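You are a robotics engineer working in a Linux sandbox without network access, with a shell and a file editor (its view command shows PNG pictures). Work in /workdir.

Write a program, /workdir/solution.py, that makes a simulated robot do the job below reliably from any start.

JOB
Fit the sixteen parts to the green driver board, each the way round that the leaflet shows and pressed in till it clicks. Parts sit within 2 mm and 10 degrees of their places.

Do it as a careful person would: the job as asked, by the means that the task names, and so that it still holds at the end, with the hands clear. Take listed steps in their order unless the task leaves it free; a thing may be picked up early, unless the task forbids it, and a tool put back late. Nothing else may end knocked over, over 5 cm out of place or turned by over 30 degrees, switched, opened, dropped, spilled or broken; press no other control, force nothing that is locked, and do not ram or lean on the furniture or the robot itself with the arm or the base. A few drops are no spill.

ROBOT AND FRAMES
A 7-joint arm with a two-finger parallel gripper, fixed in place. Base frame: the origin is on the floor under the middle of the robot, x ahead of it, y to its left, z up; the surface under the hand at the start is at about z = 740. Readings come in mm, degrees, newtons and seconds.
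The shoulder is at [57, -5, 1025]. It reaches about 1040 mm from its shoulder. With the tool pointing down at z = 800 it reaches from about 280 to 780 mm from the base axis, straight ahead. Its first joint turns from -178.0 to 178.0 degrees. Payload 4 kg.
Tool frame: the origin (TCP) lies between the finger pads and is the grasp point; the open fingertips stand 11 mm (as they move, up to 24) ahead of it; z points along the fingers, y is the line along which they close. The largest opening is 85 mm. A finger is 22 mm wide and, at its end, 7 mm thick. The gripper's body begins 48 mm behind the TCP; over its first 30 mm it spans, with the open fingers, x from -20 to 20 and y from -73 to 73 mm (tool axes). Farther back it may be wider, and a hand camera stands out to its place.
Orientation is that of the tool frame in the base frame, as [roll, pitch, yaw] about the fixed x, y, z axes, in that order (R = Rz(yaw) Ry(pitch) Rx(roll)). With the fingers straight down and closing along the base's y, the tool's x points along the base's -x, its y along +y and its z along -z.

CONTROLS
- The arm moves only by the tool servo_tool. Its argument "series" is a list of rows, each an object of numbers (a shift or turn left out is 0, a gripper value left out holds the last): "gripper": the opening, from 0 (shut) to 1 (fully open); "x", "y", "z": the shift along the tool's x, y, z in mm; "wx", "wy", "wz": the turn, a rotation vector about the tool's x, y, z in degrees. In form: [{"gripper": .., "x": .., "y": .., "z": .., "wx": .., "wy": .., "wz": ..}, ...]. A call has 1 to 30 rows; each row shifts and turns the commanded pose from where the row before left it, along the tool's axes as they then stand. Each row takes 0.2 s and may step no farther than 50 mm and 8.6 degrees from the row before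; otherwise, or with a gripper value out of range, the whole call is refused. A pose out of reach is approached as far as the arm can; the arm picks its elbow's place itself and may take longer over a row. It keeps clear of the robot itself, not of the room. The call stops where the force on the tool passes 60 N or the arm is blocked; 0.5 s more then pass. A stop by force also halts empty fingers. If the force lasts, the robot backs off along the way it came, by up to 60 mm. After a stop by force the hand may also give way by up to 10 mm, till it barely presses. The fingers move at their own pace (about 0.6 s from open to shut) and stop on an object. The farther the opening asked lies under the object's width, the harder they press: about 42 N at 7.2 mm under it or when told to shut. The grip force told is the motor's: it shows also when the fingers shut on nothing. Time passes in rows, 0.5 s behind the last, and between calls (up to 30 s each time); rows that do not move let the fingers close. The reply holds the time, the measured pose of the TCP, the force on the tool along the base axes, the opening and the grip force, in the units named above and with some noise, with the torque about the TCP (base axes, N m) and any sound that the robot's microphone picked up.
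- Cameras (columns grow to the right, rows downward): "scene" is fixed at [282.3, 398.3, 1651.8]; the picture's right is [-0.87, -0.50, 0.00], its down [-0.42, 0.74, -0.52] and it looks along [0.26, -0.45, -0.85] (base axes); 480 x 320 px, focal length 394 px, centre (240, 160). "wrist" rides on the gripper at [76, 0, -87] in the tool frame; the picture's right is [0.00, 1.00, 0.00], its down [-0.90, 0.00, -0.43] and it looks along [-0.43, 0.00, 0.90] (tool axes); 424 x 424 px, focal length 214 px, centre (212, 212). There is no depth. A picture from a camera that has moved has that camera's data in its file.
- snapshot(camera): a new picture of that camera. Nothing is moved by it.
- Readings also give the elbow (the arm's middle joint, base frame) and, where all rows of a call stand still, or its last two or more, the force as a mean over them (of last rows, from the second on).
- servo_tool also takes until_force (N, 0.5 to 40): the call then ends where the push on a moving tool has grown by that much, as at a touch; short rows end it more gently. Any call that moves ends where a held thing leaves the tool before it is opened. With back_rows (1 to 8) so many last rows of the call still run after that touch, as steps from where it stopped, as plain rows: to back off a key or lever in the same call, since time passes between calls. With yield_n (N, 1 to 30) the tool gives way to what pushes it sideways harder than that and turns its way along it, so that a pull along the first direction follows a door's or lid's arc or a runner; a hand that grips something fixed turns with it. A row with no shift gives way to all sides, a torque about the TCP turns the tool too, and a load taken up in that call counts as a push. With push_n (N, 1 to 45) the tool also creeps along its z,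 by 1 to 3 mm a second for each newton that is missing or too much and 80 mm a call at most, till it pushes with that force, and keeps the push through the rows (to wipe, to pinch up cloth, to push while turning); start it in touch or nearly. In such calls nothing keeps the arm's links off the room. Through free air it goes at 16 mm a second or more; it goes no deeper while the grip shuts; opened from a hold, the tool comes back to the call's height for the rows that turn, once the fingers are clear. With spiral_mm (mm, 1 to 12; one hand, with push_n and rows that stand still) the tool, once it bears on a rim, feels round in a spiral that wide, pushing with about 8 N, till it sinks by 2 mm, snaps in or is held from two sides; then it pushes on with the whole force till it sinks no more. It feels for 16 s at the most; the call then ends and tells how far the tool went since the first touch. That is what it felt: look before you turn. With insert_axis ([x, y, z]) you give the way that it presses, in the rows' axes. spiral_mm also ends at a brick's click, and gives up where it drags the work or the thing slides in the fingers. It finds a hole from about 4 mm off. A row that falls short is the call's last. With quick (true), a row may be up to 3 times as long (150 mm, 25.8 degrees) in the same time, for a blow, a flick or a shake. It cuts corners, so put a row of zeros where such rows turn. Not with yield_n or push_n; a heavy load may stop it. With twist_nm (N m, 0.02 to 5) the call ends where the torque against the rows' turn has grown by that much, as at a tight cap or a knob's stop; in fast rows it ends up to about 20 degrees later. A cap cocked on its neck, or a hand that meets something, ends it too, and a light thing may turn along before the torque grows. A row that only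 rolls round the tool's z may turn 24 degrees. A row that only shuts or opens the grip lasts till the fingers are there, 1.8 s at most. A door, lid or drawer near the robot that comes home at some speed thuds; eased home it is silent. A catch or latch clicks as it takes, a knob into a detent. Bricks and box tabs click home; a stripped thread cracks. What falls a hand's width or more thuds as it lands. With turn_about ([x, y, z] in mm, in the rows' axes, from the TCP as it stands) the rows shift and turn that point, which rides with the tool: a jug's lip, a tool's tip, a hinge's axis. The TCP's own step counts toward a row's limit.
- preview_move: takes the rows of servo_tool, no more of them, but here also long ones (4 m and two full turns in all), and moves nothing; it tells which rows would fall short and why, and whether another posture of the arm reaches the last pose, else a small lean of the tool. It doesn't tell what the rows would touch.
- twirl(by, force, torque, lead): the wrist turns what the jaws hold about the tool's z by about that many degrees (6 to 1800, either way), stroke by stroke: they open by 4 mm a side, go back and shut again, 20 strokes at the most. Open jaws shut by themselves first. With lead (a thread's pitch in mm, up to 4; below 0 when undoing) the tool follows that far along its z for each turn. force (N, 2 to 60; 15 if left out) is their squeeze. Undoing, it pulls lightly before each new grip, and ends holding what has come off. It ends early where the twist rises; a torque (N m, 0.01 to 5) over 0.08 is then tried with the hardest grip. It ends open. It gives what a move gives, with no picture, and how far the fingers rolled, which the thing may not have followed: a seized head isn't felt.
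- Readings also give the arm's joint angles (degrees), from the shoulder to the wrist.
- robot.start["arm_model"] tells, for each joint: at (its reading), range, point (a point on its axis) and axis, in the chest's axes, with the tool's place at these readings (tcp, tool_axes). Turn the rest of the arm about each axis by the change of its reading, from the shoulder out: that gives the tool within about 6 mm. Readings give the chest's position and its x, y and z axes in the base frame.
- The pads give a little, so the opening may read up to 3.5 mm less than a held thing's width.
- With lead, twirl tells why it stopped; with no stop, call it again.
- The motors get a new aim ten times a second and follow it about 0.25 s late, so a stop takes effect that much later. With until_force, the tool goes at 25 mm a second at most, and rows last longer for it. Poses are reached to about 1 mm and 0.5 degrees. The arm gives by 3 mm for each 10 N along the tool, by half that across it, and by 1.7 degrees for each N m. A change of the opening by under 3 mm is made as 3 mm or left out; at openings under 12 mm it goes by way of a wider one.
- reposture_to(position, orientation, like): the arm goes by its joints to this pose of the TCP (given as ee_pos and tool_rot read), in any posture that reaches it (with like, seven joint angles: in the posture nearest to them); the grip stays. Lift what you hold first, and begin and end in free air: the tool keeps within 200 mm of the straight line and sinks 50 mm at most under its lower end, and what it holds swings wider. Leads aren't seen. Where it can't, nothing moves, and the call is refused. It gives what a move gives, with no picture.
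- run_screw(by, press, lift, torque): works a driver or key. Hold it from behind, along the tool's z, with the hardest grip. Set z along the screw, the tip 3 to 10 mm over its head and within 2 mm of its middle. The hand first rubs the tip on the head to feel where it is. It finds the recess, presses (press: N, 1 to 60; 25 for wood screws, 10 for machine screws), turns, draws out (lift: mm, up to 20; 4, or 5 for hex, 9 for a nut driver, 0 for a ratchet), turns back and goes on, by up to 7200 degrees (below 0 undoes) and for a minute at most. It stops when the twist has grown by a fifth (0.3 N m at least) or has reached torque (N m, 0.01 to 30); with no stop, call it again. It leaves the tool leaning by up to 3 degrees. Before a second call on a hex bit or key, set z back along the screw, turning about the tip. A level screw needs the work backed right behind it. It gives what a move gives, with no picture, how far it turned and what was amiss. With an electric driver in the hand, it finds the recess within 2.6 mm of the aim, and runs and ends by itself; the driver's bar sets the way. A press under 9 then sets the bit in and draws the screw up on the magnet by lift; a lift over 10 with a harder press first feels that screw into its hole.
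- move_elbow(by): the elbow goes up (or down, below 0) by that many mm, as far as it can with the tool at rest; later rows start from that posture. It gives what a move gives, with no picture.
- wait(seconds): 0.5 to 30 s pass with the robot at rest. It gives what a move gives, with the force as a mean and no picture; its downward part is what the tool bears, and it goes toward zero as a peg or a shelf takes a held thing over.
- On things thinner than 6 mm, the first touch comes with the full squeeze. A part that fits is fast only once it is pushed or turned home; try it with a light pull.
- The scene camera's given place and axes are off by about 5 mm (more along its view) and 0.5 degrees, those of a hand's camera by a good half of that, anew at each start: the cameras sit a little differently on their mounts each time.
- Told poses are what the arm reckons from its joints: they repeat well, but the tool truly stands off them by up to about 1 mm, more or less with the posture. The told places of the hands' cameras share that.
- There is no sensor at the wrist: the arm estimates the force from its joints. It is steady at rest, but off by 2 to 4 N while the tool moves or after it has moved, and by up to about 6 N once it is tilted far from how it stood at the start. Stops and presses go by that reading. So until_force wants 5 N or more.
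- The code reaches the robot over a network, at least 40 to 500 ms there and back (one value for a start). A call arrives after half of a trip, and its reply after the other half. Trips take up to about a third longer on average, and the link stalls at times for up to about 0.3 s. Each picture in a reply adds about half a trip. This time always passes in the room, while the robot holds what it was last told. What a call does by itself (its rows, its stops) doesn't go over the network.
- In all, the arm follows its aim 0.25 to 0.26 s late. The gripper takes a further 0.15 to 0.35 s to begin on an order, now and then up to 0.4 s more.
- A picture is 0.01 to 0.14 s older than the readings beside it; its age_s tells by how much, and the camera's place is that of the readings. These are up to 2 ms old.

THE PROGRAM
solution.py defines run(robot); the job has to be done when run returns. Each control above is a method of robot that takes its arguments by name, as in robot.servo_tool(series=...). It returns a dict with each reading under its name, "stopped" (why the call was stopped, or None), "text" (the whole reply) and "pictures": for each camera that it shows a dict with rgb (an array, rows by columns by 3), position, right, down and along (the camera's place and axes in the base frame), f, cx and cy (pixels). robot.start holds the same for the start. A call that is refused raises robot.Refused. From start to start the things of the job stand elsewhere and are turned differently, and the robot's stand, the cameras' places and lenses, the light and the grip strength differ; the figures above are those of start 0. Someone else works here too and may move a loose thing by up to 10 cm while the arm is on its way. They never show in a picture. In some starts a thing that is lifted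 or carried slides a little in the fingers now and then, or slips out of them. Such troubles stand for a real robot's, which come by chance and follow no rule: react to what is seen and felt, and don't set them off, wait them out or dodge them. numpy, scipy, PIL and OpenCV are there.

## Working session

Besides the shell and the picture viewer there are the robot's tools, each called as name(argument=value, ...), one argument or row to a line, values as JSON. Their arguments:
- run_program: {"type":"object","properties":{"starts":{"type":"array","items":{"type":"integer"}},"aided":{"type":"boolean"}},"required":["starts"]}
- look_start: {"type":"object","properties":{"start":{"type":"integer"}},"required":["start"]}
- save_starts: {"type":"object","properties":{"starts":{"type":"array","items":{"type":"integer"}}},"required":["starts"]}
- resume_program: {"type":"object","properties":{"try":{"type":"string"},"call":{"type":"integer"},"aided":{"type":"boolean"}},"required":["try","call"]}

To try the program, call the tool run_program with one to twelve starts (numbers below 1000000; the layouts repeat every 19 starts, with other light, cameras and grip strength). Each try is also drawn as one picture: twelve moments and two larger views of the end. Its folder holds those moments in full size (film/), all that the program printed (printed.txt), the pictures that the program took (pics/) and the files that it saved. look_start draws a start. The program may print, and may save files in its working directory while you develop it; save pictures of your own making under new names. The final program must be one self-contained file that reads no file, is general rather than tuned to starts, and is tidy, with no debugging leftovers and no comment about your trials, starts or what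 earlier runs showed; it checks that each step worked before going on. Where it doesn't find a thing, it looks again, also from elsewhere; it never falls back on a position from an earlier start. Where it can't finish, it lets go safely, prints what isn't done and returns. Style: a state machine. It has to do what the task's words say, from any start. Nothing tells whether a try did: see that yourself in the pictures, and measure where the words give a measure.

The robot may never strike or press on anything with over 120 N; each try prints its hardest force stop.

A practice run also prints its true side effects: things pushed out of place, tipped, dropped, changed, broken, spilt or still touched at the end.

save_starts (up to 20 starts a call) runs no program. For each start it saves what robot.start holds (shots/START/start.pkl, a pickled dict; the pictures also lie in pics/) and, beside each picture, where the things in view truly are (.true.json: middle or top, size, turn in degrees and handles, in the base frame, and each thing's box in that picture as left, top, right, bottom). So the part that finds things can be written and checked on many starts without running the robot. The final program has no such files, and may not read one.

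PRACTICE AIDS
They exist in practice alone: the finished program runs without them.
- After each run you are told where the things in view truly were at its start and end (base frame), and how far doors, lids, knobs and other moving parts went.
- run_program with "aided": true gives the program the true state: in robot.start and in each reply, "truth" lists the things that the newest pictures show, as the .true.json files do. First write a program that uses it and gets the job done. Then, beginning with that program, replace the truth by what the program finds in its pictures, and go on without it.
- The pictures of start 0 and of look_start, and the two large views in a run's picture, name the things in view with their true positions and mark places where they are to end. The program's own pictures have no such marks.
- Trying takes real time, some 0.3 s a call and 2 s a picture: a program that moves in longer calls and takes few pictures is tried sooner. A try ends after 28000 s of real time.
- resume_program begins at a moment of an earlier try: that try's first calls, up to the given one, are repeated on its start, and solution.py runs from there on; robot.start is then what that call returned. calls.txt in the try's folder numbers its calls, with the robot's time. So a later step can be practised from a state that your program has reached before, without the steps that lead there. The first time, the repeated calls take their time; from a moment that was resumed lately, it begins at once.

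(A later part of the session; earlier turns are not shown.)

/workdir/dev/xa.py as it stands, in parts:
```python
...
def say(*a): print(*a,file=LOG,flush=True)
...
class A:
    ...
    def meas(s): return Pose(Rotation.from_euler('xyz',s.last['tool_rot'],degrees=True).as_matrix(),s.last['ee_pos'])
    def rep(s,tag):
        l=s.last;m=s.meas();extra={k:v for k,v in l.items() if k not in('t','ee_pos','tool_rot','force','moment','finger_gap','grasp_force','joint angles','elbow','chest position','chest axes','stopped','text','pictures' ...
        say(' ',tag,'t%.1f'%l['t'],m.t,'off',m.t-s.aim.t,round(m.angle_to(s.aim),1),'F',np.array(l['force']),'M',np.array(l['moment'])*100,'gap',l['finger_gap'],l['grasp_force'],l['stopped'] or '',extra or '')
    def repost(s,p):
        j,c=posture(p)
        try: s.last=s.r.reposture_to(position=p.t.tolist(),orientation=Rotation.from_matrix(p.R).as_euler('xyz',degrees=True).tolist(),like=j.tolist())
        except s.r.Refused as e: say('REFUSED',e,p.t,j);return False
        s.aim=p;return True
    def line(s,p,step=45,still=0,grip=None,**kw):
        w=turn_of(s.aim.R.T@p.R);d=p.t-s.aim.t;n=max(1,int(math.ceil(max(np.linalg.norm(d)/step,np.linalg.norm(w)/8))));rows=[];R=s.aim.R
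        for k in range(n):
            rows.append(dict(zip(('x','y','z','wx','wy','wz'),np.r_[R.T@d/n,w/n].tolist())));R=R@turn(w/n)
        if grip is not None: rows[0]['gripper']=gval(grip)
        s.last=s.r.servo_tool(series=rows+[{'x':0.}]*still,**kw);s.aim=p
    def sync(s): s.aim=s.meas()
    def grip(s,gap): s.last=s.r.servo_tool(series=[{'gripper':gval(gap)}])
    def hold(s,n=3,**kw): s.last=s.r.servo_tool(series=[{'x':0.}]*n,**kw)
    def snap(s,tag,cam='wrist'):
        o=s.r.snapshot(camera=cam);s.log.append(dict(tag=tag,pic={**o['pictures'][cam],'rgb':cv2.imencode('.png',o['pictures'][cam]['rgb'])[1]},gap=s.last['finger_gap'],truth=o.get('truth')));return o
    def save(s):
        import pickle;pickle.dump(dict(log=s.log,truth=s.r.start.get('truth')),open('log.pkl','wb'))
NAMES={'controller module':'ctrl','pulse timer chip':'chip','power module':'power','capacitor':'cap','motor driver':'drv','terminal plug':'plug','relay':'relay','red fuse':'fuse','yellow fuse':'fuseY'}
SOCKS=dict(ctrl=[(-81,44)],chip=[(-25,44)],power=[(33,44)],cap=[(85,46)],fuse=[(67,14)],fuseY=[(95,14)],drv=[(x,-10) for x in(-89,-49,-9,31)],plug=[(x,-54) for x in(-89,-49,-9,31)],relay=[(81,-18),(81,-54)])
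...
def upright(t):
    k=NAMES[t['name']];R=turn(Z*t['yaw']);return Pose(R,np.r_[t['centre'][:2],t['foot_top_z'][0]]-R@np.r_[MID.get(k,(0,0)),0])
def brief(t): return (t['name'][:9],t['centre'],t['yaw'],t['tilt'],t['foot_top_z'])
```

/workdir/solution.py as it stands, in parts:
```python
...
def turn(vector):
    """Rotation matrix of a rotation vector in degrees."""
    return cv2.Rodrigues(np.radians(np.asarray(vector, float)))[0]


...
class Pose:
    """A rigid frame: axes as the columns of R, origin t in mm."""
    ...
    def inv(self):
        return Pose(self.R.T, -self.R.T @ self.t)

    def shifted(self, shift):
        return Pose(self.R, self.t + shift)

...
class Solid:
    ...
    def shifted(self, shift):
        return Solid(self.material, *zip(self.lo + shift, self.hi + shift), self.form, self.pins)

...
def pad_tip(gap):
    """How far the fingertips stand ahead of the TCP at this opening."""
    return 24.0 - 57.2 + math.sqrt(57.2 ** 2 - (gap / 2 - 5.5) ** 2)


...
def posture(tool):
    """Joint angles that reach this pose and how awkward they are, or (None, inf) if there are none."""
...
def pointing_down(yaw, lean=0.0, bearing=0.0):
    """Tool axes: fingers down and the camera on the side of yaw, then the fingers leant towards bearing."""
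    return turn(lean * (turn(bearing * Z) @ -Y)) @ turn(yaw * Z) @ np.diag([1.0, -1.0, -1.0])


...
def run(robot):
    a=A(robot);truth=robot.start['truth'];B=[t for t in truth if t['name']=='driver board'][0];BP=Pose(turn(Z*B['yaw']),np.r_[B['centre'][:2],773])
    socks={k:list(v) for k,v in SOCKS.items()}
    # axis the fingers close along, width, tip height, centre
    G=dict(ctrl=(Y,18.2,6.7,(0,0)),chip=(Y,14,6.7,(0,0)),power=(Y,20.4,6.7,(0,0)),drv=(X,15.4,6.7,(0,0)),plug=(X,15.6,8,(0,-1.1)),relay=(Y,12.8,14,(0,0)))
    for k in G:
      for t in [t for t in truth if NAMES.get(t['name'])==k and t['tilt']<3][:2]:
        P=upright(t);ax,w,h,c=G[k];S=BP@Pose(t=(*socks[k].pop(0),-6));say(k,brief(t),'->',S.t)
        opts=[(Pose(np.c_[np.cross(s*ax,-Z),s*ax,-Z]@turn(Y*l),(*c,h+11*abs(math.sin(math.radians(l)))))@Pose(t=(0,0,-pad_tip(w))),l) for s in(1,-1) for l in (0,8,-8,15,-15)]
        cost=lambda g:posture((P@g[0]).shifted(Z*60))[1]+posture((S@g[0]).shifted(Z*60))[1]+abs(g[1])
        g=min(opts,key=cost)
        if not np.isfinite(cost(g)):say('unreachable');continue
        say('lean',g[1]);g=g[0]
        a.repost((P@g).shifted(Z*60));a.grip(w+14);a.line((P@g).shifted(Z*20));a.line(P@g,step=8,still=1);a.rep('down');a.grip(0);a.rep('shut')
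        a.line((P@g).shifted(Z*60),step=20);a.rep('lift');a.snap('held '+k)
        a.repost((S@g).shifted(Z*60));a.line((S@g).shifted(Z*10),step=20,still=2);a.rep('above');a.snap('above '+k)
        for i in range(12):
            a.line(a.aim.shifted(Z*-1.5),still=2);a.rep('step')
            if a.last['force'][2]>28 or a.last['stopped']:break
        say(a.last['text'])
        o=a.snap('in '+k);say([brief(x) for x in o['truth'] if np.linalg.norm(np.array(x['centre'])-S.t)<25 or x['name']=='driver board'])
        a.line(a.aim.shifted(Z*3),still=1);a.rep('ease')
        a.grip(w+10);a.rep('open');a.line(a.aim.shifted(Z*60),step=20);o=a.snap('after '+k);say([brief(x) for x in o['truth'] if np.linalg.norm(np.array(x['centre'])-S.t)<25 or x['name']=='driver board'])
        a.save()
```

```bash
cd /workdir && cut -c1-200 runs/011_start0/x.txt | head -90
```

```text
ctrl ('controlle', [762.0, -160.0, 756.0], -137.0, 0, [749.0, 763.0]) -> [ 434.6 -174.8  767. ]
lean 8
  down t15.6 [ 758.7 -162.7  781.1] off [-0.1  0.3  0.2] 0.2 F [-0.3 -2.3  2.3] M [48. 31. -5.] gap 32.4 0.0  
  shut t17.1 [ 758.7 -162.7  781.2] off [-0.1  0.3  0.3] 0.2 F [-1.6 -1.4  1.7] M [29.  6. -7.] gap 18.3 42.0  {'mean force': [-1.09, -1.77, 2.0]}
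  lift t18.7 [ 758.9 -163.   839.9] off [ 0.1  0.  -1. ] 0.2 F [-1.1 -0.9  0. ] M [ 39.   3. -13.] gap 18.3 41.8  
  above t31.0 [ 435.8 -172.2  809. ] off [-0.5 -0.3  0.1] 0.3 F [ 0.7 -1.1 -0.2] M [11. 27.  1.] gap 18.3 42.0  {'mean force': [0.61, -1.0, -0.24]}
  step t33.3 [ 436.3 -172.4  807.8] off [ 0.  -0.5  0.4] 0.3 F [ 1.3 -1.8  0.4] M [16. 29. -7.] gap 18.3 41.8  {'mean force': [1.29, -1.82, 0.34]}
  step t34.8 [ 436.4 -171.8  805.9] off [0.1 0.1 0. ] 0.3 F [ 0.8 -2.   0.8] M [31. 22. 14.] gap 18.3 42.0  {'mean force': [0.96, -2.39, 0.6]}
  step t36.3 [ 436.5 -171.8  805. ] off [0.2 0.1 0.6] 0.3 F [-1.1 -1.3  1. ] M [26.  8. 16.] gap 18.3 42.0  {'mean force': [-0.94, -1.31, 1.02]}
  step t37.9 [ 436.1 -172.   803.1] off [-0.2 -0.1  0.2] 0.2 F [-0.7 -1.   0.9] M [15. 20.  5.] gap 18.3 41.6  {'mean force': [-0.55, -1.08, 0.73]}
  step t39.5 [ 435.6 -171.8  801.5] off [-0.7  0.1  0.1] 0.2 F [-1.6 -2.3  2.1] M [40.  2. -1.] gap 18.3 41.9  {'mean force': [-1.58, -2.3, 1.96]}
  step t41.0 [ 435.6 -171.6  799.8] off [-0.7  0.3 -0.1] 0.2 F [-1.5 -1.2  1.8] M [34. 13.  1.] gap 18.3 42.3  {'mean force': [-1.81, -1.14, 1.71]}
  step t42.5 [ 435.3 -171.7  798.7] off [-1.   0.2  0.3] 0.3 F [-3.5  0.6  2.4] M [15. 14. 14.] gap 18.3 41.7  {'mean force': [-3.12, 0.33, 2.23]}
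  step t44.1 [ 435.4 -171.6  798.3] off [-0.9  0.3  1.4] 0.2 F [-3.9  2.1  5.2] M [ 6. 19. 13.] gap 18.3 41.8  {'mean force': [-4.02, 2.05, 5.35]}
  step t45.6 [ 435.4 -171.9  798. ] off [-0.9  0.   2.6] 0.2 F [-4.5  2.1  7.6] M [ 2. 22. 23.] gap 18.3 41.3  {'mean force': [-4.52, 2.07, 7.54]}
  step t47.2 [ 435.2 -171.8  797. ] off [-1.1  0.1  3.1] 0.2 F [-3.6  1.7  8.9] M [ 12.  44. -10.] gap 18.3 42.3  {'mean force': [-3.67, 1.72, 8.79]}
  step t48.7 [ 435.3 -171.9  796.6] off [-1.   0.   4.2] 0.3 F [-3.1  2.6 12.4] M [-5. 63.  0.] gap 18.3 41.6  {'mean force': [-3.09, 2.64, 12.05]}
  step t50.3 [ 435.3 -171.6  796. ] off [-1.   0.3  5.1] 0.3 F [-3.   0.1 13.3] M [19. 48. -5.] gap 18.3 41.8  {'mean force': [-3.09, 0.1, 13.3]}
t: 50.3
ee_pos: [435.3, -171.6, 796.0]
tool_rot: [-179.9, -8.2, -121.2]
force: [-3.0, 0.1, 13.3]
mean force: [-3.09, 0.1, 13.3]
moment: [0.19, 0.48, -0.05]
finger_gap: 18.3
grasp_force: 41.8
joint angles: [-17.2, 36.0, 2.3, 110.8, 11.5, 35.4, -111.7]
elbow: [294.9, -77.9, 1364.9]
joints allow a turn about the tool's z of: [130.0, -340.0]
chest position: [-0.1, 0.0, 1024.9]
chest axes: [[1.0, 0.0, 0.0003], [0.0, 1.0, -0.0001], [-0.0003, 0.0001, 1.0]]
[('driver bo', [514.0, -128.0, 761.0], 59.0, 5, [739.0, 784.0]), ('controlle', [433.0, -176.0, 771.0], 59.0, 0, [764.0, 778.0])]
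  ease t52.3 [ 435.4 -171.7  796. ] off [-0.9  0.2  2.1] 0.2 F [-1.4 -0.8  6.3] M [20. 45. -3.] gap 18.3 42.2  
  open t54.3 [ 435.3 -171.6  796. ] off [-1.   0.3  2.1] 0.3 F [1.9 0.2 0.6] M [-18.  26.   7.] gap 28.5 0.0  {'mean force': [1.61, 0.26, 0.85]}
[('driver bo', [515.0, -128.0, 761.0], 59.0, 0, [749.0, 773.0]), ('controlle', [435.0, -176.0, 777.0], 59.0, 5, [768.0, 786.0])]
chip ('pulse tim', [693.0, 250.0, 760.0], -136.0, 0, [755.0, 765.0]) -> [ 463.4 -126.8  767. ]
lean 0
  down t68.4 [693.2 250.4 785.9] off [0.2 0.4 0.2] 0.3 F [-0.6  0.   0.4] M [16. 13. -5.] gap 28.5 0.1  
  shut t70.1 [693.6 250.2 786.9] off [0.6 0.2 1.2] 0.2 F [-1.2 -1.   1.9] M [34. -7.  0.] gap 14.0 41.7  {'mean force': [-1.0, -0.67, 1.47]}
  lift t71.7 [692.2 249.8 845.1] off [-0.8 -0.2 -0.6] 0.1 F [ 0.4 -1.3 -1.1] M [30. 22. 16.] gap 14.0 42.2  
  above t80.1 [547.6 -79.3 809.3] off [84.2 47.5  1.6] 35.0 F [ 0.5 -1.9 -1.4] M [21. 16. -9.] gap 0.0 30.4  {'mean force': [0.36, -1.67, -1.54]}
  step t82.3 [547.6 -79.4 807.2] off [84.2 47.4  1. ] 35.0 F [-1.  -0.2  0.6] M [-3. 15.  2.] gap 0.0 30.2  {'mean force': [-0.83, -0.27, 0.61]}
  step t83.9 [547.7 -79.2 806.3] off [84.3 47.6  1.6] 35.0 F [-0.1  0.4  0.3] M [-19.  30.  32.] gap 0.0 30.4  {'mean force': [-0.12, 0.34, 0.18]}
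  step t85.4 [547.9 -79.5 804.4] off [84.5 47.3  1.2] 35.0 F [ 1.3 -1.4  0. ] M [28. 14. 17.] gap 0.0 29.9  {'mean force': [1.06, -1.39, 0.11]}
  step t86.9 [548.1 -79.5 803.5] off [84.7 47.3  1.8] 35.0 F [ 1.  -1.1  1.2] M [20.  0.  5.] gap 0.0 30.5  {'mean force': [1.02, -1.19, 1.03]}
  step t88.5 [548.  -79.7 801.2] off [84.6 47.1  1. ] 35.0 F [-0.6 -1.4  2.3] M [15.  7.  6.] gap 0.0 30.0  {'mean force': [-0.53, -1.41, 1.9]}
  step t90.0 [547.9 -79.5 800.5] off [84.5 47.3  1.8] 35.0 F [-0.5 -0.4  2.2] M [ 8. -2.  6.] gap 0.0 30.5  {'mean force': [-0.49, -0.41, 2.21]}
  step t91.6 [547.9 -78.8 798.2] off [84.5 48.   1. ] 35.0 F [-0.2 -1.9  0.8] M [41.  2.  4.] gap 0.0 30.3  {'mean force': [-0.43, -1.82, 0.75]}
  step t93.1 [547.9 -79.  797.3] off [84.5 47.8  1.6] 35.0 F [-0.8 -1.5 -0.4] M [29. 11. -5.] gap 0.0 30.1  {'mean force': [-0.58, -1.54, -0.25]}
  step t94.7 [547.9 -78.6 795.3] off [84.5 48.2  1.1] 35.0 F [-1.2 -2.2  1.1] M [24. -2.  6.] gap 0.0 30.5  {'mean force': [-0.53, -1.62, 0.96]}
  step t96.2 [547.8 -78.9 794.5] off [84.4 47.9  1.8] 35.0 F [ 0.4 -1.   0.8] M [ 8. 16.  9.] gap 0.0 30.6  {'mean force': [0.23, -1.08, 0.84]}
  step t97.8 [548.  -78.8 792.5] off [84.6 48.   1.3] 35.0 F [-0.1 -2.9  0.4] M [39. 19. 33.] gap 0.0 30.6  {'mean force': [0.05, -2.5, 0.16]}
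  step t99.3 [548.  -79.  791.4] off [84.6 47.8  1.7] 35.0 F [0.2 1.2 2. ] M [-8. 14. 16.] gap 0.0 30.1  {'mean force': [0.16, 0.79, 1.87]}
t: 99.3
ee_pos: [548.0, -79.0, 791.4]
tool_rot: [-179.9, 0.0, -86.0]
force: [0.2, 1.2, 2.0]
mean force: [0.16, 0.79, 1.87]
moment: [-0.08, 0.14, 0.16]
finger_gap: 0.0
grasp_force: 30.1
joint angles: [-9.7, 42.5, -0.5, 95.7, 0.6, 41.7, -77.2]
elbow: [338.8, -53.1, 1335.0]
joints allow a turn about the tool's z of: [150.0, -300.0]
chest position: [0.2, -0.1, 1024.9]
chest axes: [[1.0, 0.0, 0.0], [0.0, 1.0, 0.0], [0.0, 0.0, 1.0]]
[('driver bo', [515.0, -128.0, 761.0], 59.0, 0, [749.0, 773.0])]
  ease t101.3 [547.4 -78.8 794.5] off [84.  48.   1.8] 35.0 F [-0.2 -0.8 -0.3] M [32. 11. 19.] gap 0.0 29.9  
  open t102.9 [550.1 -79.3 796.5] off [86.7 47.5  3.8] 35.0 F [ 1.4 -0.2  3.8] M [5. 7. 4.] gap 24.2 0.1  {'mean force': [1.07, -0.7, 2.47]}
[('driver bo', [515.0, -128.0, 761.0], 59.0, 0, [749.0, 773.0])]
power ('power mod', [694.0, -102.0, 759.0], -63.0, 0, [749.0, 769.0]) -> [493.3 -77.1 767. ]
lean 0
  down t121.0 [ 693.6 -102.   779.5] off [-0.4  0.  -0. ] 0.2 F [ 0.5 -0.1 -0.4] M [ 0. 14.  7.] gap 34.7 0.0  
  shut t122.7 [ 693.5 -102.   779.2] off [-0.5  0.  -0.3] 0.2 F [-0.7 -1.5  0.6] M [16. -1.  5.] gap 20.7 41.8  {'mean force': [-0.08, -0.75, 0.07]}
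  lift t124.4 [ 693.7 -101.9  839.9] off [-0.3  0.1  0.4] 0.2 F [-0.7 -0.6  0.7] M [ 14.   6. -11.] gap 20.7 41.6  
  above t139.9 [493.2 -76.7 807.1] off [-0.1  0.4 -0.4] 0.2 F [-0.4 -1.8  2.3] M [51. 18. 20.] gap 20.7 41.2  {'mean force': [-0.51, -1.94, 2.41]}
  step t142.2 [493.1 -76.6 807. ] off [-0.2  0.5  1. ] 0.3 F [-0.4 -3.1  3.8] M [70. 36. 12.] gap 20.7 41.7  {'mean force': [-0.46, -3.02, 3.76]}
  step t143.7 [493.  -76.4 806.8] off [-0.3  0.7  2.3] 0.4 F [-1.3 -2.5  5.6] M [65. 21. 22.] gap 20.7 41.9  {'mean force': [-1.29, -2.46, 5.7]}
  step t145.3 [493.2 -76.7 806.6] off [-0.1  0.4  3.6] 0.5 F [-2.8 -0.5  8.1] M [ 42. -18.   8.] gap 20.7 41.4  {'mean force': [-2.68, -0.61, 7.72]}
  step t146.9 [493.2 -76.6 806.5] off [-0.1  0.5  5. ] 0.6 F [-4.3 -0.2 10.2] M [ 32. -34.   3.] gap 20.7 42.1  {'mean force': [-4.29, -0.07, 10.3]}
  step t148.4 [493.4 -77.  806.5] off [0.1 0.1 6.5] 0.7 F [-4.7 -0.6 12.3] M [ 34. -37.   4.] gap 20.7 41.9  {'mean force': [-4.79, -0.5, 12.32]}
  step t150.0 [493.5 -77.1 806.4] off [ 0.2 -0.   7.9] 0.9 F [-6.1 -0.3 16.4] M [ 38. -38.   6.] gap 20.7 42.2  {'mean force': [-6.12, -0.29, 16.41]}
  step t151.6 [493.5 -77.  806.1] off [0.2 0.1 9.1] 0.9 F [-6.7 -0.3 18.2] M [ 41. -41.   7.] gap 20.7 41.1  {'mean force': [-6.76, -0.23, 18.29]}
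  step t153.1 [493.6 -77.2 805.5] off [ 0.3 -0.1 10. ] 0.9 F [-7.3 -0.3 20.1] M [ 42. -41.   8.] gap 20.7 42.0  {'mean force': [-7.3, -0.21, 19.8]}
  step t154.7 [493.8 -77.6 804.4] off [ 0.5 -0.5 10.4] 1.0 F [-7.2 -1.5 21.8] M [ 63. -30.   8.] gap 20.7 42.0  {'mean force': [-7.31, -1.41, 22.26]}
  step t156.2 [493.1 -77.4 801.1] off [-0.2 -0.3  8.6] 0.7 F [-6.2 -1.6 19.2] M [ 65. -12.   9.] gap 21.1 41.9  {'mean force': [-7.24, -1.77, 21.52]}
  step t157.8 [493.  -77.5 800.3] off [-0.3 -0.4  9.3] 0.7 F [-6.4 -1.  20.4] M [66. -9.  8.] gap 21.1 41.4  {'mean force': [-6.19, -1.04, 20.23]}
  step t159.3 [492.8 -77.5 798.2] off [-0.5 -0.4  8.7] 0.4 F [-7.8 -2.5 19.3] M [ 42.  10. -13.] gap 21.1 42.1  {'mean force': [-7.28, -1.83, 19.54]}
t: 159.3
ee_pos: [492.8, -77.5, 798.2]
```

View /workdir/runs/011_start0/film.png

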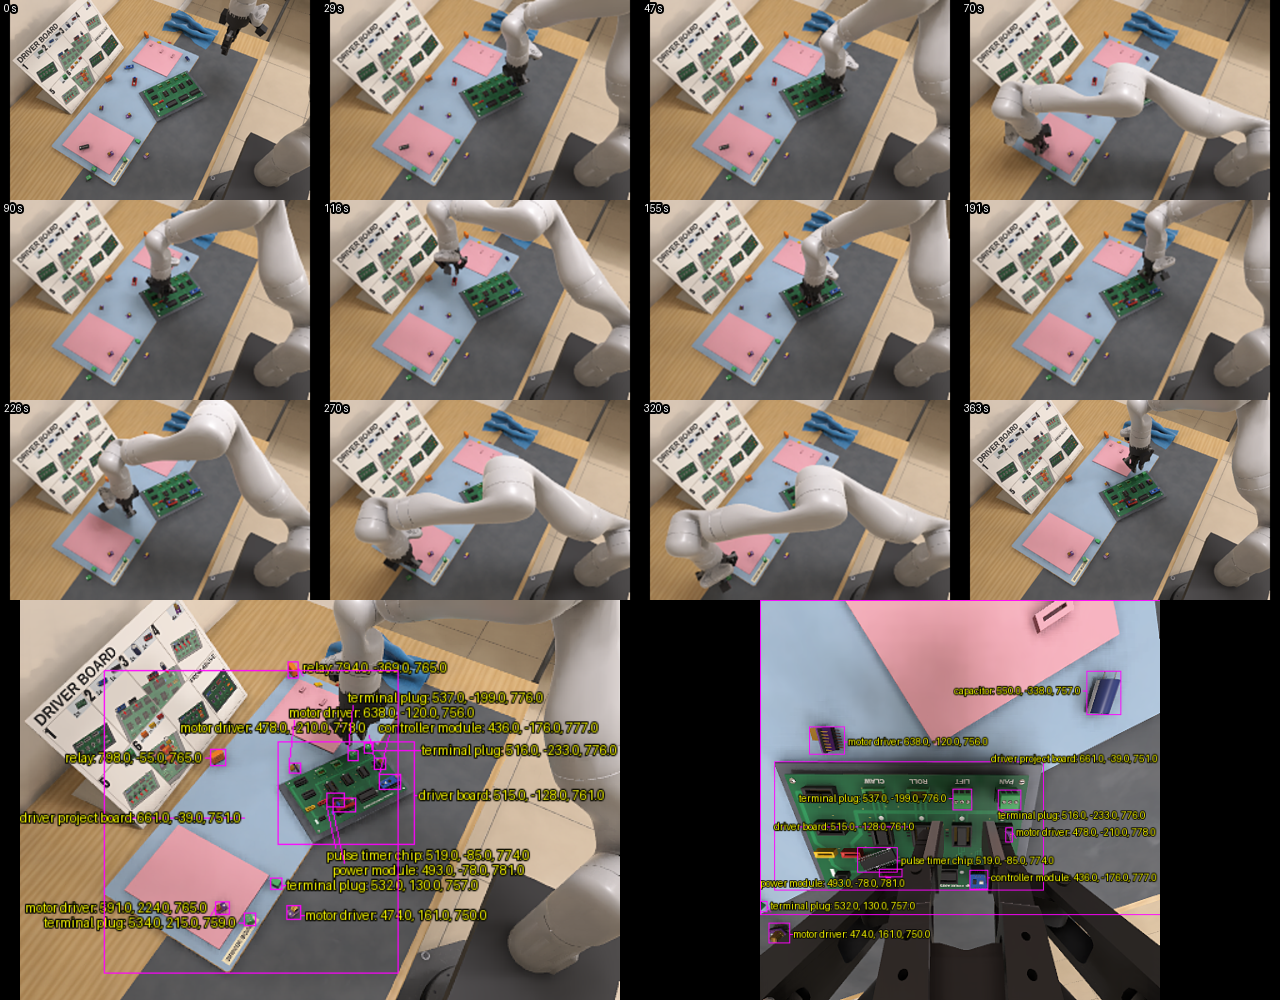

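```bash
cd /workdir && cut -c1-200 runs/011_start0/x.txt | sed -n '90,400p' | grep -v -E "^(t:|ee_pos|tool_rot|force|mean force|moment|finger_gap|grasp_force|joint|elbow|chest)" | sed -e "s/{'mean force'[^]]*]//" ; grep -n -i -E "stop|sound|left|click" runs/011_start0/calls.txt | cut -c1-250 | head -20
```

```text
[('driver bo', [515.0, -128.0, 761.0], 59.0, 1, [746.0, 776.0]), ('power mod', [492.0, -78.0, 780.0], 59.0, 11, [766.0, 795.0])]
  ease t161.3 [493.1 -77.5 798.3] off [-0.2 -0.4  5.8] 0.2 F [-5.8 -3.6 13.7] M [ 44.  17. -19.] gap 21.1 41.7  
  open t163.1 [492.4 -77.5 797.9] off [-0.9 -0.4  5.4] 0.1 F [-2.4 -1.2  1. ] M [23. 25.  6.] gap 29.6 0.0  }
[('driver bo', [515.0, -128.0, 761.0], 59.0, 0, [749.0, 773.0]), ('power mod', [493.0, -78.0, 781.0], 59.0, 12, [767.0, 796.0])]
drv ('motor dri', [742.0, 79.0, 759.0], 28.0, 0, [749.0, 770.0]) -> [ 476.7 -209.4  767. ]
lean 0
  down t181.6 [742.2  78.8 779.4] off [ 0.2 -0.2 -0.3] 0.2 F [-0.9 -2.8  1.2] M [48.  8.  1.] gap 29.6 0.0  
  shut t183.2 [742.3  78.9 779.8] off [ 0.3 -0.1  0.1] 0.2 F [-0.8 -2.8  1.4] M [49.  8.  0.] gap 15.6 41.7  }
  lift t184.8 [742.1  79.  839.2] off [ 0.1  0.  -0.5] 0.3 F [-1.  -1.3 -1.6] M [ 31. -19.   3.] gap 15.6 41.8  
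REFUSED it found no way there; nothing moved [ 476.7 -209.4  857.7] [-26.7  33.4  -0.   98.3   0.  -48.3  -4.3]
  above t191.2 [ 476.7 -209.4  807.4] off [-0.   0.  -0.3] 0.2 F [-0.8  0.8  1.7] M [-4. -4. 13.] gap 15.6 41.5  }
  step t193.5 [ 476.5 -209.4  806.4] off [-0.2  0.   0.2] 0.2 F [ 0.2 -1.8  0.5] M [31.  3. 23.] gap 15.6 41.8  }
  step t195.1 [ 476.8 -209.5  804.4] off [ 0.1 -0.1 -0.3] 0.2 F [-1.2 -2.3  0.4] M [ 42. -12.  -4.] gap 15.6 41.4  }
  step t196.7 [ 476.7 -209.4  803.3] off [-0.   0.   0.1] 0.2 F [ 0.1 -0.4  0.6] M [12. 21. 13.] gap 15.6 41.6  }
  step t198.2 [ 477.  -209.4  801. ] off [ 0.3  0.  -0.7] 0.2 F [-0.3 -0.3  0.8] M [15. -9. 17.] gap 15.6 41.4  }
  step t199.7 [ 476.8 -209.7  800.5] off [ 0.1 -0.3  0.3] 0.2 F [ 0.5 -2.7  1.5] M [47. 12.  3.] gap 15.6 41.5  }
  step t201.3 [ 477.3 -209.6  798.6] off [ 0.6 -0.2 -0.1] 0.2 F [-1.3 -0.7  1.9] M [17. 10.  8.] gap 15.6 41.6  }
  step t202.8 [ 476.7 -209.7  797.8] off [-0.  -0.3  0.6] 0.2 F [-2.1 -1.1  4.4] M [20. 12. 15.] gap 15.6 41.9  }
  step t204.3 [ 476.1 -209.9  797. ] off [-0.6 -0.5  1.3] 0.2 F [-2.6 -1.3  3.9] M [30. 14. 13.] gap 15.6 41.4  }
  step t205.9 [ 475.8 -210.   796.4] off [-0.9 -0.6  2.2] 0.3 F [-3.5 -1.6  5.1] M [23. 21. 12.] gap 15.6 42.3  }
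  step t207.4 [ 475.7 -210.   796. ] off [-1.  -0.6  3.3] 0.3 F [-3.4 -1.3  7.8] M [24. 20. 13.] gap 15.6 41.5  }
  step t208.9 [ 475.7 -210.1  795.8] off [-1.  -0.7  4.6] 0.3 F [-3.9 -1.1 10. ] M [24. 23. 12.] gap 15.6 41.8  }
  step t210.5 [ 475.7 -210.1  795.8] off [-1.  -0.7  6.1] 0.3 F [-4.5 -0.8 12.2] M [24. 23. 13.] gap 15.6 42.0  }
[('driver bo', [514.0, -128.0, 761.0], 59.0, 5, [739.0, 784.0]), ('motor dri', [476.0, -210.0, 775.0], 59.0, 0, [765.0, 786.0])]
  ease t212.5 [ 475.7 -210.2  796.2] off [-1.  -0.8  3.5] 0.3 F [-3.4 -1.4  7.4] M [26. 20. 12.] gap 15.6 42.0  
  open t214.7 [ 475.7 -209.9  796.5] off [-1.  -0.5  3.8] 0.2 F [ 0.3 -0.4 -0.3] M [-5. 20. 19.] gap 24.6 0.0  }
[('driver bo', [515.0, -128.0, 761.0], 59.0, 0, [749.0, 773.0]), ('motor dri', [477.0, -210.0, 778.0], 59.0, 0, [768.0, 789.0])]
drv ('motor dri', [623.0, 54.0, 759.0], 152.0, 0, [749.0, 770.0]) -> [ 497.3 -175.2  767. ]
lean 0
  down t227.9 [622.9  53.5 779.8] off [-0.1 -0.5  0.1] 0.2 F [-1.5 -3.   0.2] M [ 48. -11. -11.] gap 29.6 0.0  
  shut t229.4 [622.9  53.5 779.8] off [-0.1 -0.5  0.1] 0.2 F [-0.8 -2.8 -0.7] M [60. -7.  1.] gap 15.6 41.9  }
  lift t231.0 [623.5  53.9 839.7] off [ 0.5 -0.1  0. ] 0.2 F [-1.9 -3.  -0.4] M [ 40. -32.  -7.] gap 15.6 42.1  
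  above t237.9 [ 501.3 -170.6  806.7] off [ 4.   4.6 -1. ] 2.1 F [-0.2 -0.3  2.8] M [ 0. 17. 10.] gap 0.0 29.4  }
  step t240.1 [ 501.3 -170.3  805.8] off [ 4.   4.9 -0.4] 2.1 F [-1.2 -0.7  1.5] M [-10. -14.  -8.] gap 0.0 29.2  }
  step t241.6 [ 501.5 -170.6  803.7] off [ 4.2  4.6 -1. ] 2.1 F [ 0.6 -0.5  1.4] M [ 8. 29. 17.] gap 0.0 29.5  }
  step t243.2 [ 501.6 -170.6  802.8] off [ 4.3  4.6 -0.4] 2.1 F [-0.2 -1.   0.7] M [26.  7. 17.] gap 0.0 28.7  }
  step t244.7 [ 501.6 -170.8  801. ] off [ 4.3  4.4 -0.7] 2.1 F [ 0.6 -1.9  1.5] M [29. 15. -2.] gap 0.0 29.4  }
  step t246.2 [ 501.7 -170.5  799.9] off [ 4.4  4.7 -0.3] 2.1 F [ 0.2 -1.1  0.5] M [22. 23.  6.] gap 0.0 29.7  }
  step t247.8 [ 501.6 -170.8  798. ] off [ 4.3  4.4 -0.7] 2.1 F [0.  0.2 1.5] M [-2. 12. 13.] gap 0.0 29.8  }
  step t249.4 [ 501.7 -170.9  797.2] off [4.4 4.3 0. ] 2.1 F [ 0.1 -0.4  0.8] M [ 7. 29. 11.] gap 0.0 29.8  }
  step t250.9 [ 502.  -170.9  796.5] off [4.7 4.3 0.8] 2.1 F [-0.7 -0.7  3.3] M [14. 22.  3.] gap 0.0 31.7  }
  step t252.5 [ 502.  -170.9  796.5] off [4.7 4.3 2.3] 2.1 F [-1.9 -0.2  7.3] M [13. 23.  4.] gap 0.0 31.6  }
  step t254.0 [ 502.  -170.9  796.5] off [4.7 4.3 3.8] 2.1 F [-2.5  0.   9.2] M [14. 23.  3.] gap 0.0 31.7  }
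  step t255.6 [ 502.  -170.9  796.4] off [4.7 4.3 5.2] 2.1 F [-3.6  0.4 13.1] M [14. 26.  4.] gap 0.0 32.2  }
  step t257.1 [ 502.  -170.9  796.4] off [4.7 4.3 6.7] 2.1 F [-4.2  0.6 15.1] M [14. 26.  4.] gap 0.0 31.6  }
[('driver bo', [515.0, -128.0, 761.0], 59.0, 0, [749.0, 773.0])]
  ease t259.1 [ 502.1 -170.9  796.4] off [4.8 4.3 3.7] 2.1 F [-3.   0.2 11.2] M [13. 24.  4.] gap 0.0 32.1  
  open t261.1 [ 501.7 -170.9  796.5] off [4.4 4.3 3.8] 2.1 F [-1.8 -1.7  0.9] M [  4. -17.  -2.] gap 25.0 0.1  }
[('driver bo', [515.0, -128.0, 761.0], 59.0, 0, [749.0, 773.0])]
plug ('terminal ', [610.0, 298.0, 759.0], 2.0, 0, [749.0, 769.0]) -> [ 514.4 -232.1  767. ]
lean 0
  down t274.4 [610.  298.1 780.7] off [ 0.   0.1 -0.3] 0.3 F [-1.7 -2.2  1.7] M [ 43. -12.   3.] gap 28.9 0.1  
  shut t276.0 [610.1 298.1 781.1] off [0.1 0.1 0.1] 0.3 F [-1.7 -2.3  1.8] M [ 43. -11.   3.] gap 16.0 41.7  }
  lift t277.6 [609.8 298.4 841.5] off [-0.2  0.4  0.5] 0.3 F [-1.1  0.  -1.9] M [18.  3.  3.] gap 16.0 41.8  
  above t287.0 [ 515.3 -232.2  808.8] off [-0.1  0.5 -0.2] 0.4 F [-1.   0.1 -0.1] M [ -1. -18.   2.] gap 16.0 42.1  }
  step t289.2 [ 515.4 -232.4  807.7] off [0.  0.3 0.2] 0.4 F [-0.5 -1.2  1.8] M [ 16. -10.   2.] gap 16.0 42.2  }
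  step t290.7 [ 515.5 -232.3  805.8] off [ 0.1  0.4 -0.2] 0.4 F [0.9 0.3 0.9] M [-5. 21. 10.] gap 16.0 41.8  }
  step t292.3 [ 515.3 -232.4  804.3] off [-0.1  0.3 -0.2] 0.4 F [-0.8 -1.3  1.1] M [22.  4. -5.] gap 16.0 41.7  }
  step t293.9 [ 516.5 -233.5  803.9] off [ 1.1 -0.8  0.9] 0.6 F [ 2.4 -2.5  3.8] M [33.  1. -2.] gap 16.0 41.3  }
  step t295.4 [ 516.5 -233.7  803.3] off [ 1.1 -1.   1.8] 0.6 F [ 1.9 -1.9  4.8] M [22. -3.  4.] gap 16.0 41.7  }
  step t296.9 [ 516.5 -233.7  803. ] off [ 1.1 -1.   3. ] 0.5 F [ 1.5 -1.5  5.8] M [22. -3.  4.] gap 16.0 41.6  }
  step t298.5 [ 516.5 -233.7  802.8] off [ 1.1 -1.   4.3] 0.5 F [ 1.  -1.3  7.8] M [24. -1.  4.] gap 16.0 41.7  }
  step t300.1 [ 516.4 -233.8  801.8] off [ 1.  -1.1  4.8] 0.5 F [0.3 1.  9.7] M [-10.   5.   8.] gap 16.0 42.2  }
  step t301.6 [ 516.5 -233.7  801.4] off [ 1.1 -1.   5.9] 0.6 F [-1.4  0.2 12.1] M [-5.  1.  8.] gap 16.0 41.5  }
  step t303.1 [ 516.6 -233.6  801.2] off [ 1.2 -0.9  7.2] 0.5 F [-0.9  1.  13.6] M [-2. -2.  8.] gap 16.0 41.7  }
  step t304.7 [ 516.6 -233.6  800.7] off [ 1.2 -0.9  8.2] 0.6 F [-1.4  0.8 17. ] M [6. 5. 3.] gap 16.0 41.6  }
  step t306.2 [ 516.3 -233.5  797.9] off [ 0.9 -0.8  6.9] 0.6 F [-2.3 -1.2 13.2] M [20. 25.  5.] gap 16.0 41.7  , 'heard': 'snap'}
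heard: snap
[('driver bo', [515.0, -128.0, 761.0], 59.0, 0, [749.0, 773.0]), ('terminal ', [516.0, -233.0, 776.0], 59.0, 2, [766.0, 787.0])]
  ease t308.2 [ 516.2 -233.5  797.9] off [ 0.8 -0.8  3.9] 0.6 F [ 0.3 -1.4  8.2] M [20. 17.  2.] gap 16.0 42.2  
  open t310.2 [ 516.1 -233.4  797.8] off [ 0.7 -0.7  3.8] 0.6 F [-2.3 -0.5  0.6] M [ 14. -10.  14.] gap 25.0 0.0  }
[('driver bo', [515.0, -128.0, 761.0], 59.0, 0, [749.0, 773.0]), ('terminal ', [516.0, -233.0, 776.0], 59.0, 1, [766.0, 786.0])]
plug ('terminal ', [610.0, 331.0, 750.0], -118.0, 0, [740.0, 760.0]) -> [ 535.1 -197.8  767. ]
lean 0
  down t324.4 [609.9 331.  772.5] off [-0.1  0.   0.5] 0.3 F [ 1.8 -0.9  0.3] M [ 34.  50. -16.] gap 29.6 0.2  
  shut t326.1 [610.4 331.  773. ] off [0.4 0.  1. ] 0.1 F [-1.8 -2.9  2.7] M [ 8.  7. 11.] gap 16.0 41.7  }
  lift t327.6 [609.6 331.  831.6] off [-0.4  0.  -0.4] 0.1 F [-1.2 -1.9 -0.6] M [ 46.  -1. -11.] gap 16.0 41.0  
  above t337.8 [ 536.4 -198.4  808.4] off [ 0.4 -0.  -0.6] 0.3 F [-1.8  0.1  0.3] M [  5. -17.  24.] gap 16.0 41.6  }
  step t340.1 [ 536.3 -198.6  807.7] off [ 0.3 -0.2  0.2] 0.3 F [-1.1 -0.6  1.3] M [11. 10. -1.] gap 16.0 41.9  }
  step t341.6 [ 536.2 -198.6  806.5] off [ 0.2 -0.2  0.5] 0.3 F [ 0.4 -1.9  4.4] M [46. 37.  3.] gap 16.0 41.9  }
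  step t343.1 [ 536.3 -198.6  805.6] off [ 0.3 -0.2  1.1] 0.3 F [-0.3 -2.5  5.9] M [53. 32.  5.] gap 16.0 41.7  }
  step t344.6 [ 536.4 -198.5  805. ] off [ 0.4 -0.1  2. ] 0.3 F [-1.7 -2.2  6.9] M [56.  9. 18.] gap 16.0 42.2  }
  step t346.2 [ 536.4 -198.5  804.9] off [ 0.4 -0.1  3.4] 0.3 F [-2.  -2.2  7.9] M [57. 10. 17.] gap 16.0 42.1  }
  step t347.7 [ 536.3 -198.5  804.3] off [ 0.3 -0.1  4.3] 0.3 F [-2.8 -1.8 10.9] M [58. 14. 18.] gap 16.0 41.7  }
  step t349.2 [ 536.4 -198.4  803.4] off [ 0.4 -0.   4.9] 0.4 F [-3.5 -0.6 11.6] M [24.  9. 19.] gap 16.0 42.0  }
  step t350.8 [ 536.4 -198.4  803.1] off [ 0.4 -0.   6.1] 0.3 F [-3.9 -0.5 12.8] M [24. 11. 17.] gap 16.0 42.1  }
  step t352.3 [ 536.5 -198.3  802.4] off [0.5 0.1 6.9] 0.4 F [-3.9  0.3 15.2] M [36. 39. 11.] gap 16.0 41.7  }
  step t353.9 [ 536.5 -198.4  802.3] off [ 0.5 -0.   8.3] 0.4 F [-4.1  0.5 16. ] M [35. 41. 10.] gap 16.0 41.5  }
  step t355.4 [ 536.8 -198.5  799.3] off [ 0.8 -0.1  6.8] 0.4 F [-5.  -0.8 15.3] M [44.  4. -8.] gap 16.0 41.6  , 'heard': 'snap'}
  step t357.0 [ 536.8 -198.5  799.3] off [ 0.8 -0.1  8.3] 0.4 F [-5.4 -0.6 16.7] M [46.  6. -8.] gap 16.0 41.4  }
[('driver bo', [515.0, -128.0, 761.0], 59.0, 0, [749.0, 773.0]), ('terminal ', [537.0, -199.0, 776.0], 59.0, 0, [766.0, 786.0])]
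  ease t359.0 [ 536.9 -198.5  799.2] off [ 0.9 -0.1  5.2] 0.4 F [-4.2 -1.1 13.1] M [44.  2. -9.] gap 16.0 41.6  
  open t361.0 [ 536.9 -198.6  799.3] off [ 0.9 -0.2  5.3] 0.3 F [-1.2 -2.5  2.2] M [41. -4. -8.] gap 25.0 0.1  }
[('driver bo', [515.0, -128.0, 761.0], 59.0, 0, [749.0, 773.0]), ('terminal ', [537.0, -199.0, 776.0], 59.0, 0, [766.0, 786.0])]
relay ('relay', [798.0, -55.0, 765.0], -114.0, 0, [749.0, 781.0]) -> [571.1 -67.8 767. ]
unreachable
relay ('relay', [794.0, -369.0, 765.0], 150.0, 0, [749.0, 781.0]) -> [602.  -86.4 767. ]
unreachable
```

```bash
cd /workdir
python3 - <<'EOF'
s=open('dev/xa.py').read()
s=s.replace("'arm_model')}","'arm_model','mean force')}").replace(""",'M',np.array(l['moment'])*100""","")
s=s.replace("""        s.aim=p;return True
""","""        s.aim=p
        if s.last['stopped']: s.rep('STOP repost');s.sync()
        return not s.last['stopped']
""").replace("""**kw);s.aim=p
""","""**kw);s.aim=p
        if s.last['stopped']: s.rep('STOP line');s.sync()
        return not s.last['stopped']
""")
open('dev/xa.py','w').write(s)
EOF
cat > dev/x2.py <<'EOF'
def run(robot):
    a=A(robot);truth=robot.start['truth'];B=[t for t in truth if t['name']=='driver board'][0]
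    socks={k:list(v) for k,v in SOCKS.items()}
    G=dict(ctrl=(Y,18.2,4.5,(0,0),11.3),chip=(Y,14,4.5,(0,0),10.5),power=(Y,20.4,4.5,(0,0),17),drv=(X,15.4,4.5,(0,0),20.5),plug=(X,15.6,9,(0,-1.1),0),relay=(Y,12.8,14,(0,0),0))
    def near(o,S): return [brief(x) for x in o['truth'] if np.linalg.norm(np.array(x['centre'])-S)<30 or x['name']=='driver board']
    for k in G:
      for t in [t for t in truth if NAMES.get(t['name'])==k and t['tilt']<3][:2]:
        BP=Pose(turn(Z*B['yaw']),np.r_[B['centre'][:2],773])
        P=upright(t);ax,w,h,c,top=G[k];S=BP@Pose(t=(*socks[k].pop(0),-7));say(k,brief(t),'->',S.t)
        opts=[(Pose(np.c_[np.cross(s*ax,-Z),s*ax,-Z]@turn(Y*l),(*c,h+11*abs(math.sin(math.radians(l)))))@Pose(t=(0,0,-pad_tip(w))),l) for s in(1,-1) for l in (0,8,-8,15,-15,22,-22)]
        cost=lambda g:posture((P@g[0]).shifted(Z*50))[1]+posture((S@g[0]).shifted(Z*50))[1]+abs(g[1])
        g=min(opts,key=cost)
        if not np.isfinite(cost(g)):say('unreachable');continue
        say('lean',g[1]);g=g[0]
        if not a.repost((P@g).shifted(Z*50)):continue
        a.grip(w+14);a.line((P@g).shifted(Z*20));a.line(P@g,step=8,still=1);a.grip(0);a.rep('shut')
        if a.last['finger_gap']<5 or not a.line((P@g).shifted(Z*50),step=20):a.line(a.aim.shifted(Z*40));continue
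        o=a.snap('held '+k);say('in hand',[((a.meas()@g.inv()).inv()@np.array(x['centre']),x['tilt']) for x in o['truth'] if np.linalg.norm(np.array(x['centre'])-a.aim.t)<35])
        if not a.repost((S@g).shifted(Z*50)):continue
        a.line((S@g).shifted(Z*12),step=20,still=2);o=a.snap('above '+k);say('in hand',[((a.meas()@g.inv()).inv()@np.array(x['centre']),x['tilt']) for x in o['truth'] if np.linalg.norm(np.array(x['centre'])-a.aim.t)<35 and x['name']!='driver board'])
        a.line((S@g).shifted(Z*-6),step=.7,until_force=5);a.rep('touch');say('  depth',(a.meas()@g.inv()).t[2]-S.t[2]);a.hold();a.rep('hold')
        if not top:
            a.hold(15,push_n=26,insert_axis=(a.aim.R.T@-Z).tolist());a.rep('push');say(a.last['text'][-200:] if 0 else '','  depth',(a.meas()@g.inv()).t[2]-S.t[2]);a.sync();a.line(a.aim.shifted(Z*2),still=2);a.rep('up2')
        a.grip(w+8);a.rep('open');a.sync();a.line(a.aim.shifted(Z*30),step=10,still=1);a.rep('up30');o=a.snap('after '+k);say(near(o,S.t))
        if top:
            T=Pose(pointing_down(0)if 0 else np.c_[np.cross(a.aim.R[:,1],-Z),a.aim.R[:,1],-Z],S.t+Z*(top+24+12));a.line(T);a.grip(0);a.line(T.shifted(Z*-6),still=1)
            for i in range(3):
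                a.line(a.aim.shifted(Z*-15),step=.6,until_force=(6,12,10)[i]);a.rep('press');say('  depth',a.meas().t[2]-24-top-S.t[2])
                if a.last.get('heard'):break
            a.line(a.aim.shifted(Z*40),step=10,still=1);a.rep('up40');a.grip(60);o=a.snap('pressed '+k);say(near(o,S.t))
        B=([x for x in o['truth'] if x['name']=='driver board']+[B])[0]
        a.line(a.aim.shifted(Z*20));a.save()
EOF
cat src/*.py dev/xa.py dev/x2.py > solution.py
```

```text
(no output)
```

run_program(
  starts=[0,1,7],
  aided=true,
)

```text
start 0: the program ran to its end; ended at 427 s after 187 calls; force stops 0; side effects: none; picture: runs/012_start0/film.png
truly, at the start (base frame, mm): driver board middle [514.0, -128.0, 761.0], turned 59.0 degrees; controller module middle [762.0, -160.0, 756.0], turned -137.0 degrees; pulse timer chip middle [693.0, 250.0, 760.0], turned -136.0 degrees; power module middle [694.0, -102.0, 759.0], turned -63.0 degrees; capacitor middle [550.0, -338.0, 757.0], turned 56.0 degrees; motor driver middle [742.0, 79.0, 759.0], turned 28.0 degrees; terminal plug middle [532.0, 130.0, 757.0], turned 172.0 degrees; motor driver middle [623.0, 54.0, 759.0], turned 152.0 degrees; terminal plug middle [610.0, 298.0, 759.0], turned 2.0 degrees; motor driver middle [590.0, 224.0, 765.0], turned -25.0 degrees; terminal plug middle [610.0, 331.0, 750.0], turned -118.0 degrees; motor driver middle [474.0, 161.0, 750.0], turned 163.0 degrees; terminal plug middle [534.0, 215.0, 759.0], turned 146.0 degrees; relay middle [798.0, -55.0, 765.0], turned -114.0 degrees; red fuse middle [672.0, -397.0, 747.0], turned 96.0 degrees; relay middle [794.0, -369.0, 765.0], turned 150.0 degrees
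truly, at the end (base frame, mm): driver board middle [515.0, -128.0, 761.0], turned 59.0 degrees; controller module middle [435.0, -177.0, 777.0], turned 59.0 degrees; pulse timer chip middle [465.0, -126.0, 779.0], turned 59.0 degrees; power module middle [495.0, -77.0, 781.0], turned 59.0 degrees; capacitor middle [550.0, -338.0, 757.0], turned 56.0 degrees; motor driver middle [478.0, -210.0, 778.0], turned 59.0 degrees; terminal plug middle [532.0, 130.0, 757.0], turned 172.0 degrees; motor driver middle [498.0, -176.0, 778.0], turned 59.0 degrees; terminal plug middle [516.0, -233.0, 777.0], turned 58.0 degrees; motor driver middle [591.0, 224.0, 765.0], turned -25.0 degrees; terminal plug middle [537.0, -199.0, 776.0], turned 59.0 degrees; motor driver middle [474.0, 161.0, 750.0], turned 163.0 degrees; terminal plug middle [534.0, 215.0, 759.0], turned 146.0 degrees; relay middle [572.0, -68.0, 783.0], turned 59.0 degrees; red fuse middle [672.0, -397.0, 747.0], turned 96.0 degrees; relay middle [802.0, -282.0, 755.0], turned 82.0 degrees

start 1: the program ran to its end; ended at 372 s after 172 calls; force stops 0; side effects: none; picture: runs/012_start1/film.png
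truly, at the start (base frame, mm): driver board middle [586.0, 146.0, 761.0], turned 100.0 degrees; controller module middle [756.0, 77.0, 756.0], turned 86.0 degrees; pulse timer chip middle [798.0, 392.0, 754.0], turned 56.0 degrees; power module middle [714.0, -23.0, 765.0], turned 88.0 degrees; capacitor middle [683.0, -79.0, 763.0], turned 26.0 degrees; motor driver middle [802.0, 225.0, 759.0], turned -34.0 degrees; terminal plug middle [572.0, 328.0, 765.0], turned 38.0 degrees; motor driver middle [686.0, 510.0, 759.0], turned -18.0 degrees; terminal plug middle [627.0, 363.0, 765.0], turned -122.0 degrees; motor driver middle [553.0, 460.0, 765.0], turned -90.0 degrees; terminal plug middle [520.0, 489.0, 759.0], turned -103.0 degrees; motor driver middle [626.0, 526.0, 750.0], turned -106.0 degrees; terminal plug middle [514.0, 419.0, 759.0], turned 117.0 degrees; relay middle [748.0, 149.0, 765.0], turned 105.0 degrees; red fuse middle [565.0, -172.0, 751.0], turned 139.0 degrees; relay middle [530.0, -143.0, 765.0], turned 129.0 degrees
truly, at the end (base frame, mm): driver board middle [587.0, 146.0, 761.0], turned 100.0 degrees; controller module middle [559.0, 56.0, 778.0], turned 100.0 degrees; pulse timer chip middle [798.0, 392.0, 754.0], turned 56.0 degrees; power module middle [537.0, 171.0, 782.0], turned 100.0 degrees; capacitor middle [682.0, -79.0, 763.0], turned 26.0 degrees; motor driver middle [613.0, 60.0, 778.0], turned 100.0 degrees; terminal plug middle [657.0, 68.0, 776.0], turned 100.0 degrees; motor driver middle [606.0, 98.0, 778.0], turned 100.0 degrees; terminal plug middle [650.0, 107.0, 776.0], turned 100.0 degrees; motor driver middle [553.0, 460.0, 765.0], turned -90.0 degrees; terminal plug middle [520.0, 489.0, 759.0], turned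 -103.0 degrees; motor driver middle [626.0, 526.0, 750.0], turned -106.0 degrees; terminal plug middle [514.0, 419.0, 759.0], turned 117.0 degrees; relay middle [590.0, 228.0, 783.0], turned 100.0 degrees; red fuse middle [566.0, -172.0, 751.0], turned 139.0 degrees; relay middle [625.0, 235.0, 783.0], turned 100.0 degrees

start 7: the program ran to its end; ended at 311 s after 172 calls; force stops 0; side effects: none; picture: runs/012_start7/film.png
truly, at the start (base frame, mm): driver board middle [590.0, 88.0, 761.0], turned 24.0 degrees; controller module middle [663.0, 280.0, 762.0], turned -65.0 degrees; pulse timer chip middle [658.0, 429.0, 750.0], turned -86.0 degrees; power module middle [743.0, -79.0, 759.0], turned 3.0 degrees; capacitor middle [729.0, -276.0, 757.0], turned 180.0 degrees; motor driver middle [782.0, 207.0, 759.0], turned -126.0 degrees; terminal plug middle [783.0, 337.0, 755.0], turned 95.0 degrees; motor driver middle [715.0, 398.0, 763.0], turned -172.0 degrees; terminal plug middle [570.0, 328.0, 765.0], turned -123.0 degrees; motor driver middle [487.0, 364.0, 747.0], turned -120.0 degrees; terminal plug middle [473.0, 300.0, 750.0], turned -107.0 degrees; motor driver middle [620.0, 408.0, 759.0], turned -53.0 degrees; terminal plug middle [524.0, 379.0, 759.0], turned -173.0 degrees; relay middle [761.0, 1.0, 765.0], turned -69.0 degrees; red fuse middle [521.0, -126.0, 751.0], turned -90.0 degrees; relay middle [646.0, -230.0, 771.0], turned 7.0 degrees
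truly, at the end (base frame, mm): driver board middle [591.0, 88.0, 761.0], turned 24.0 degrees; controller module middle [497.0, 95.0, 779.0], turned 23.0 degrees; pulse timer chip middle [658.0, 429.0, 750.0], turned -86.0 degrees; power module middle [604.0, 142.0, 782.0], turned 24.0 degrees; capacitor middle [730.0, -276.0, 757.0], turned 180.0 degrees; motor driver middle [519.0, 19.0, 775.0], turned 24.0 degrees; terminal plug middle [783.0, 337.0, 755.0], turned 95.0 degrees; motor driver middle [715.0, 398.0, 763.0], turned -172.0 degrees; terminal plug middle [531.0, 1.0, 779.0], turned 25.0 degrees; motor driver middle [487.0, 364.0, 747.0], turned -120.0 degrees; terminal plug middle [539.0, 23.0, 772.0], turned 180.0 degrees; motor driver middle [549.0, 59.0, 778.0], turned 23.0 degrees; terminal plug middle [524.0, 379.0, 759.0], turned -173.0 degrees; relay middle [669.0, 103.0, 786.0], turned 24.0 degrees; red fuse middle [521.0, -126.0, 751.0], turned -90.0 degrees; relay middle [686.0, 71.0, 783.0], turned 24.0 degrees
```

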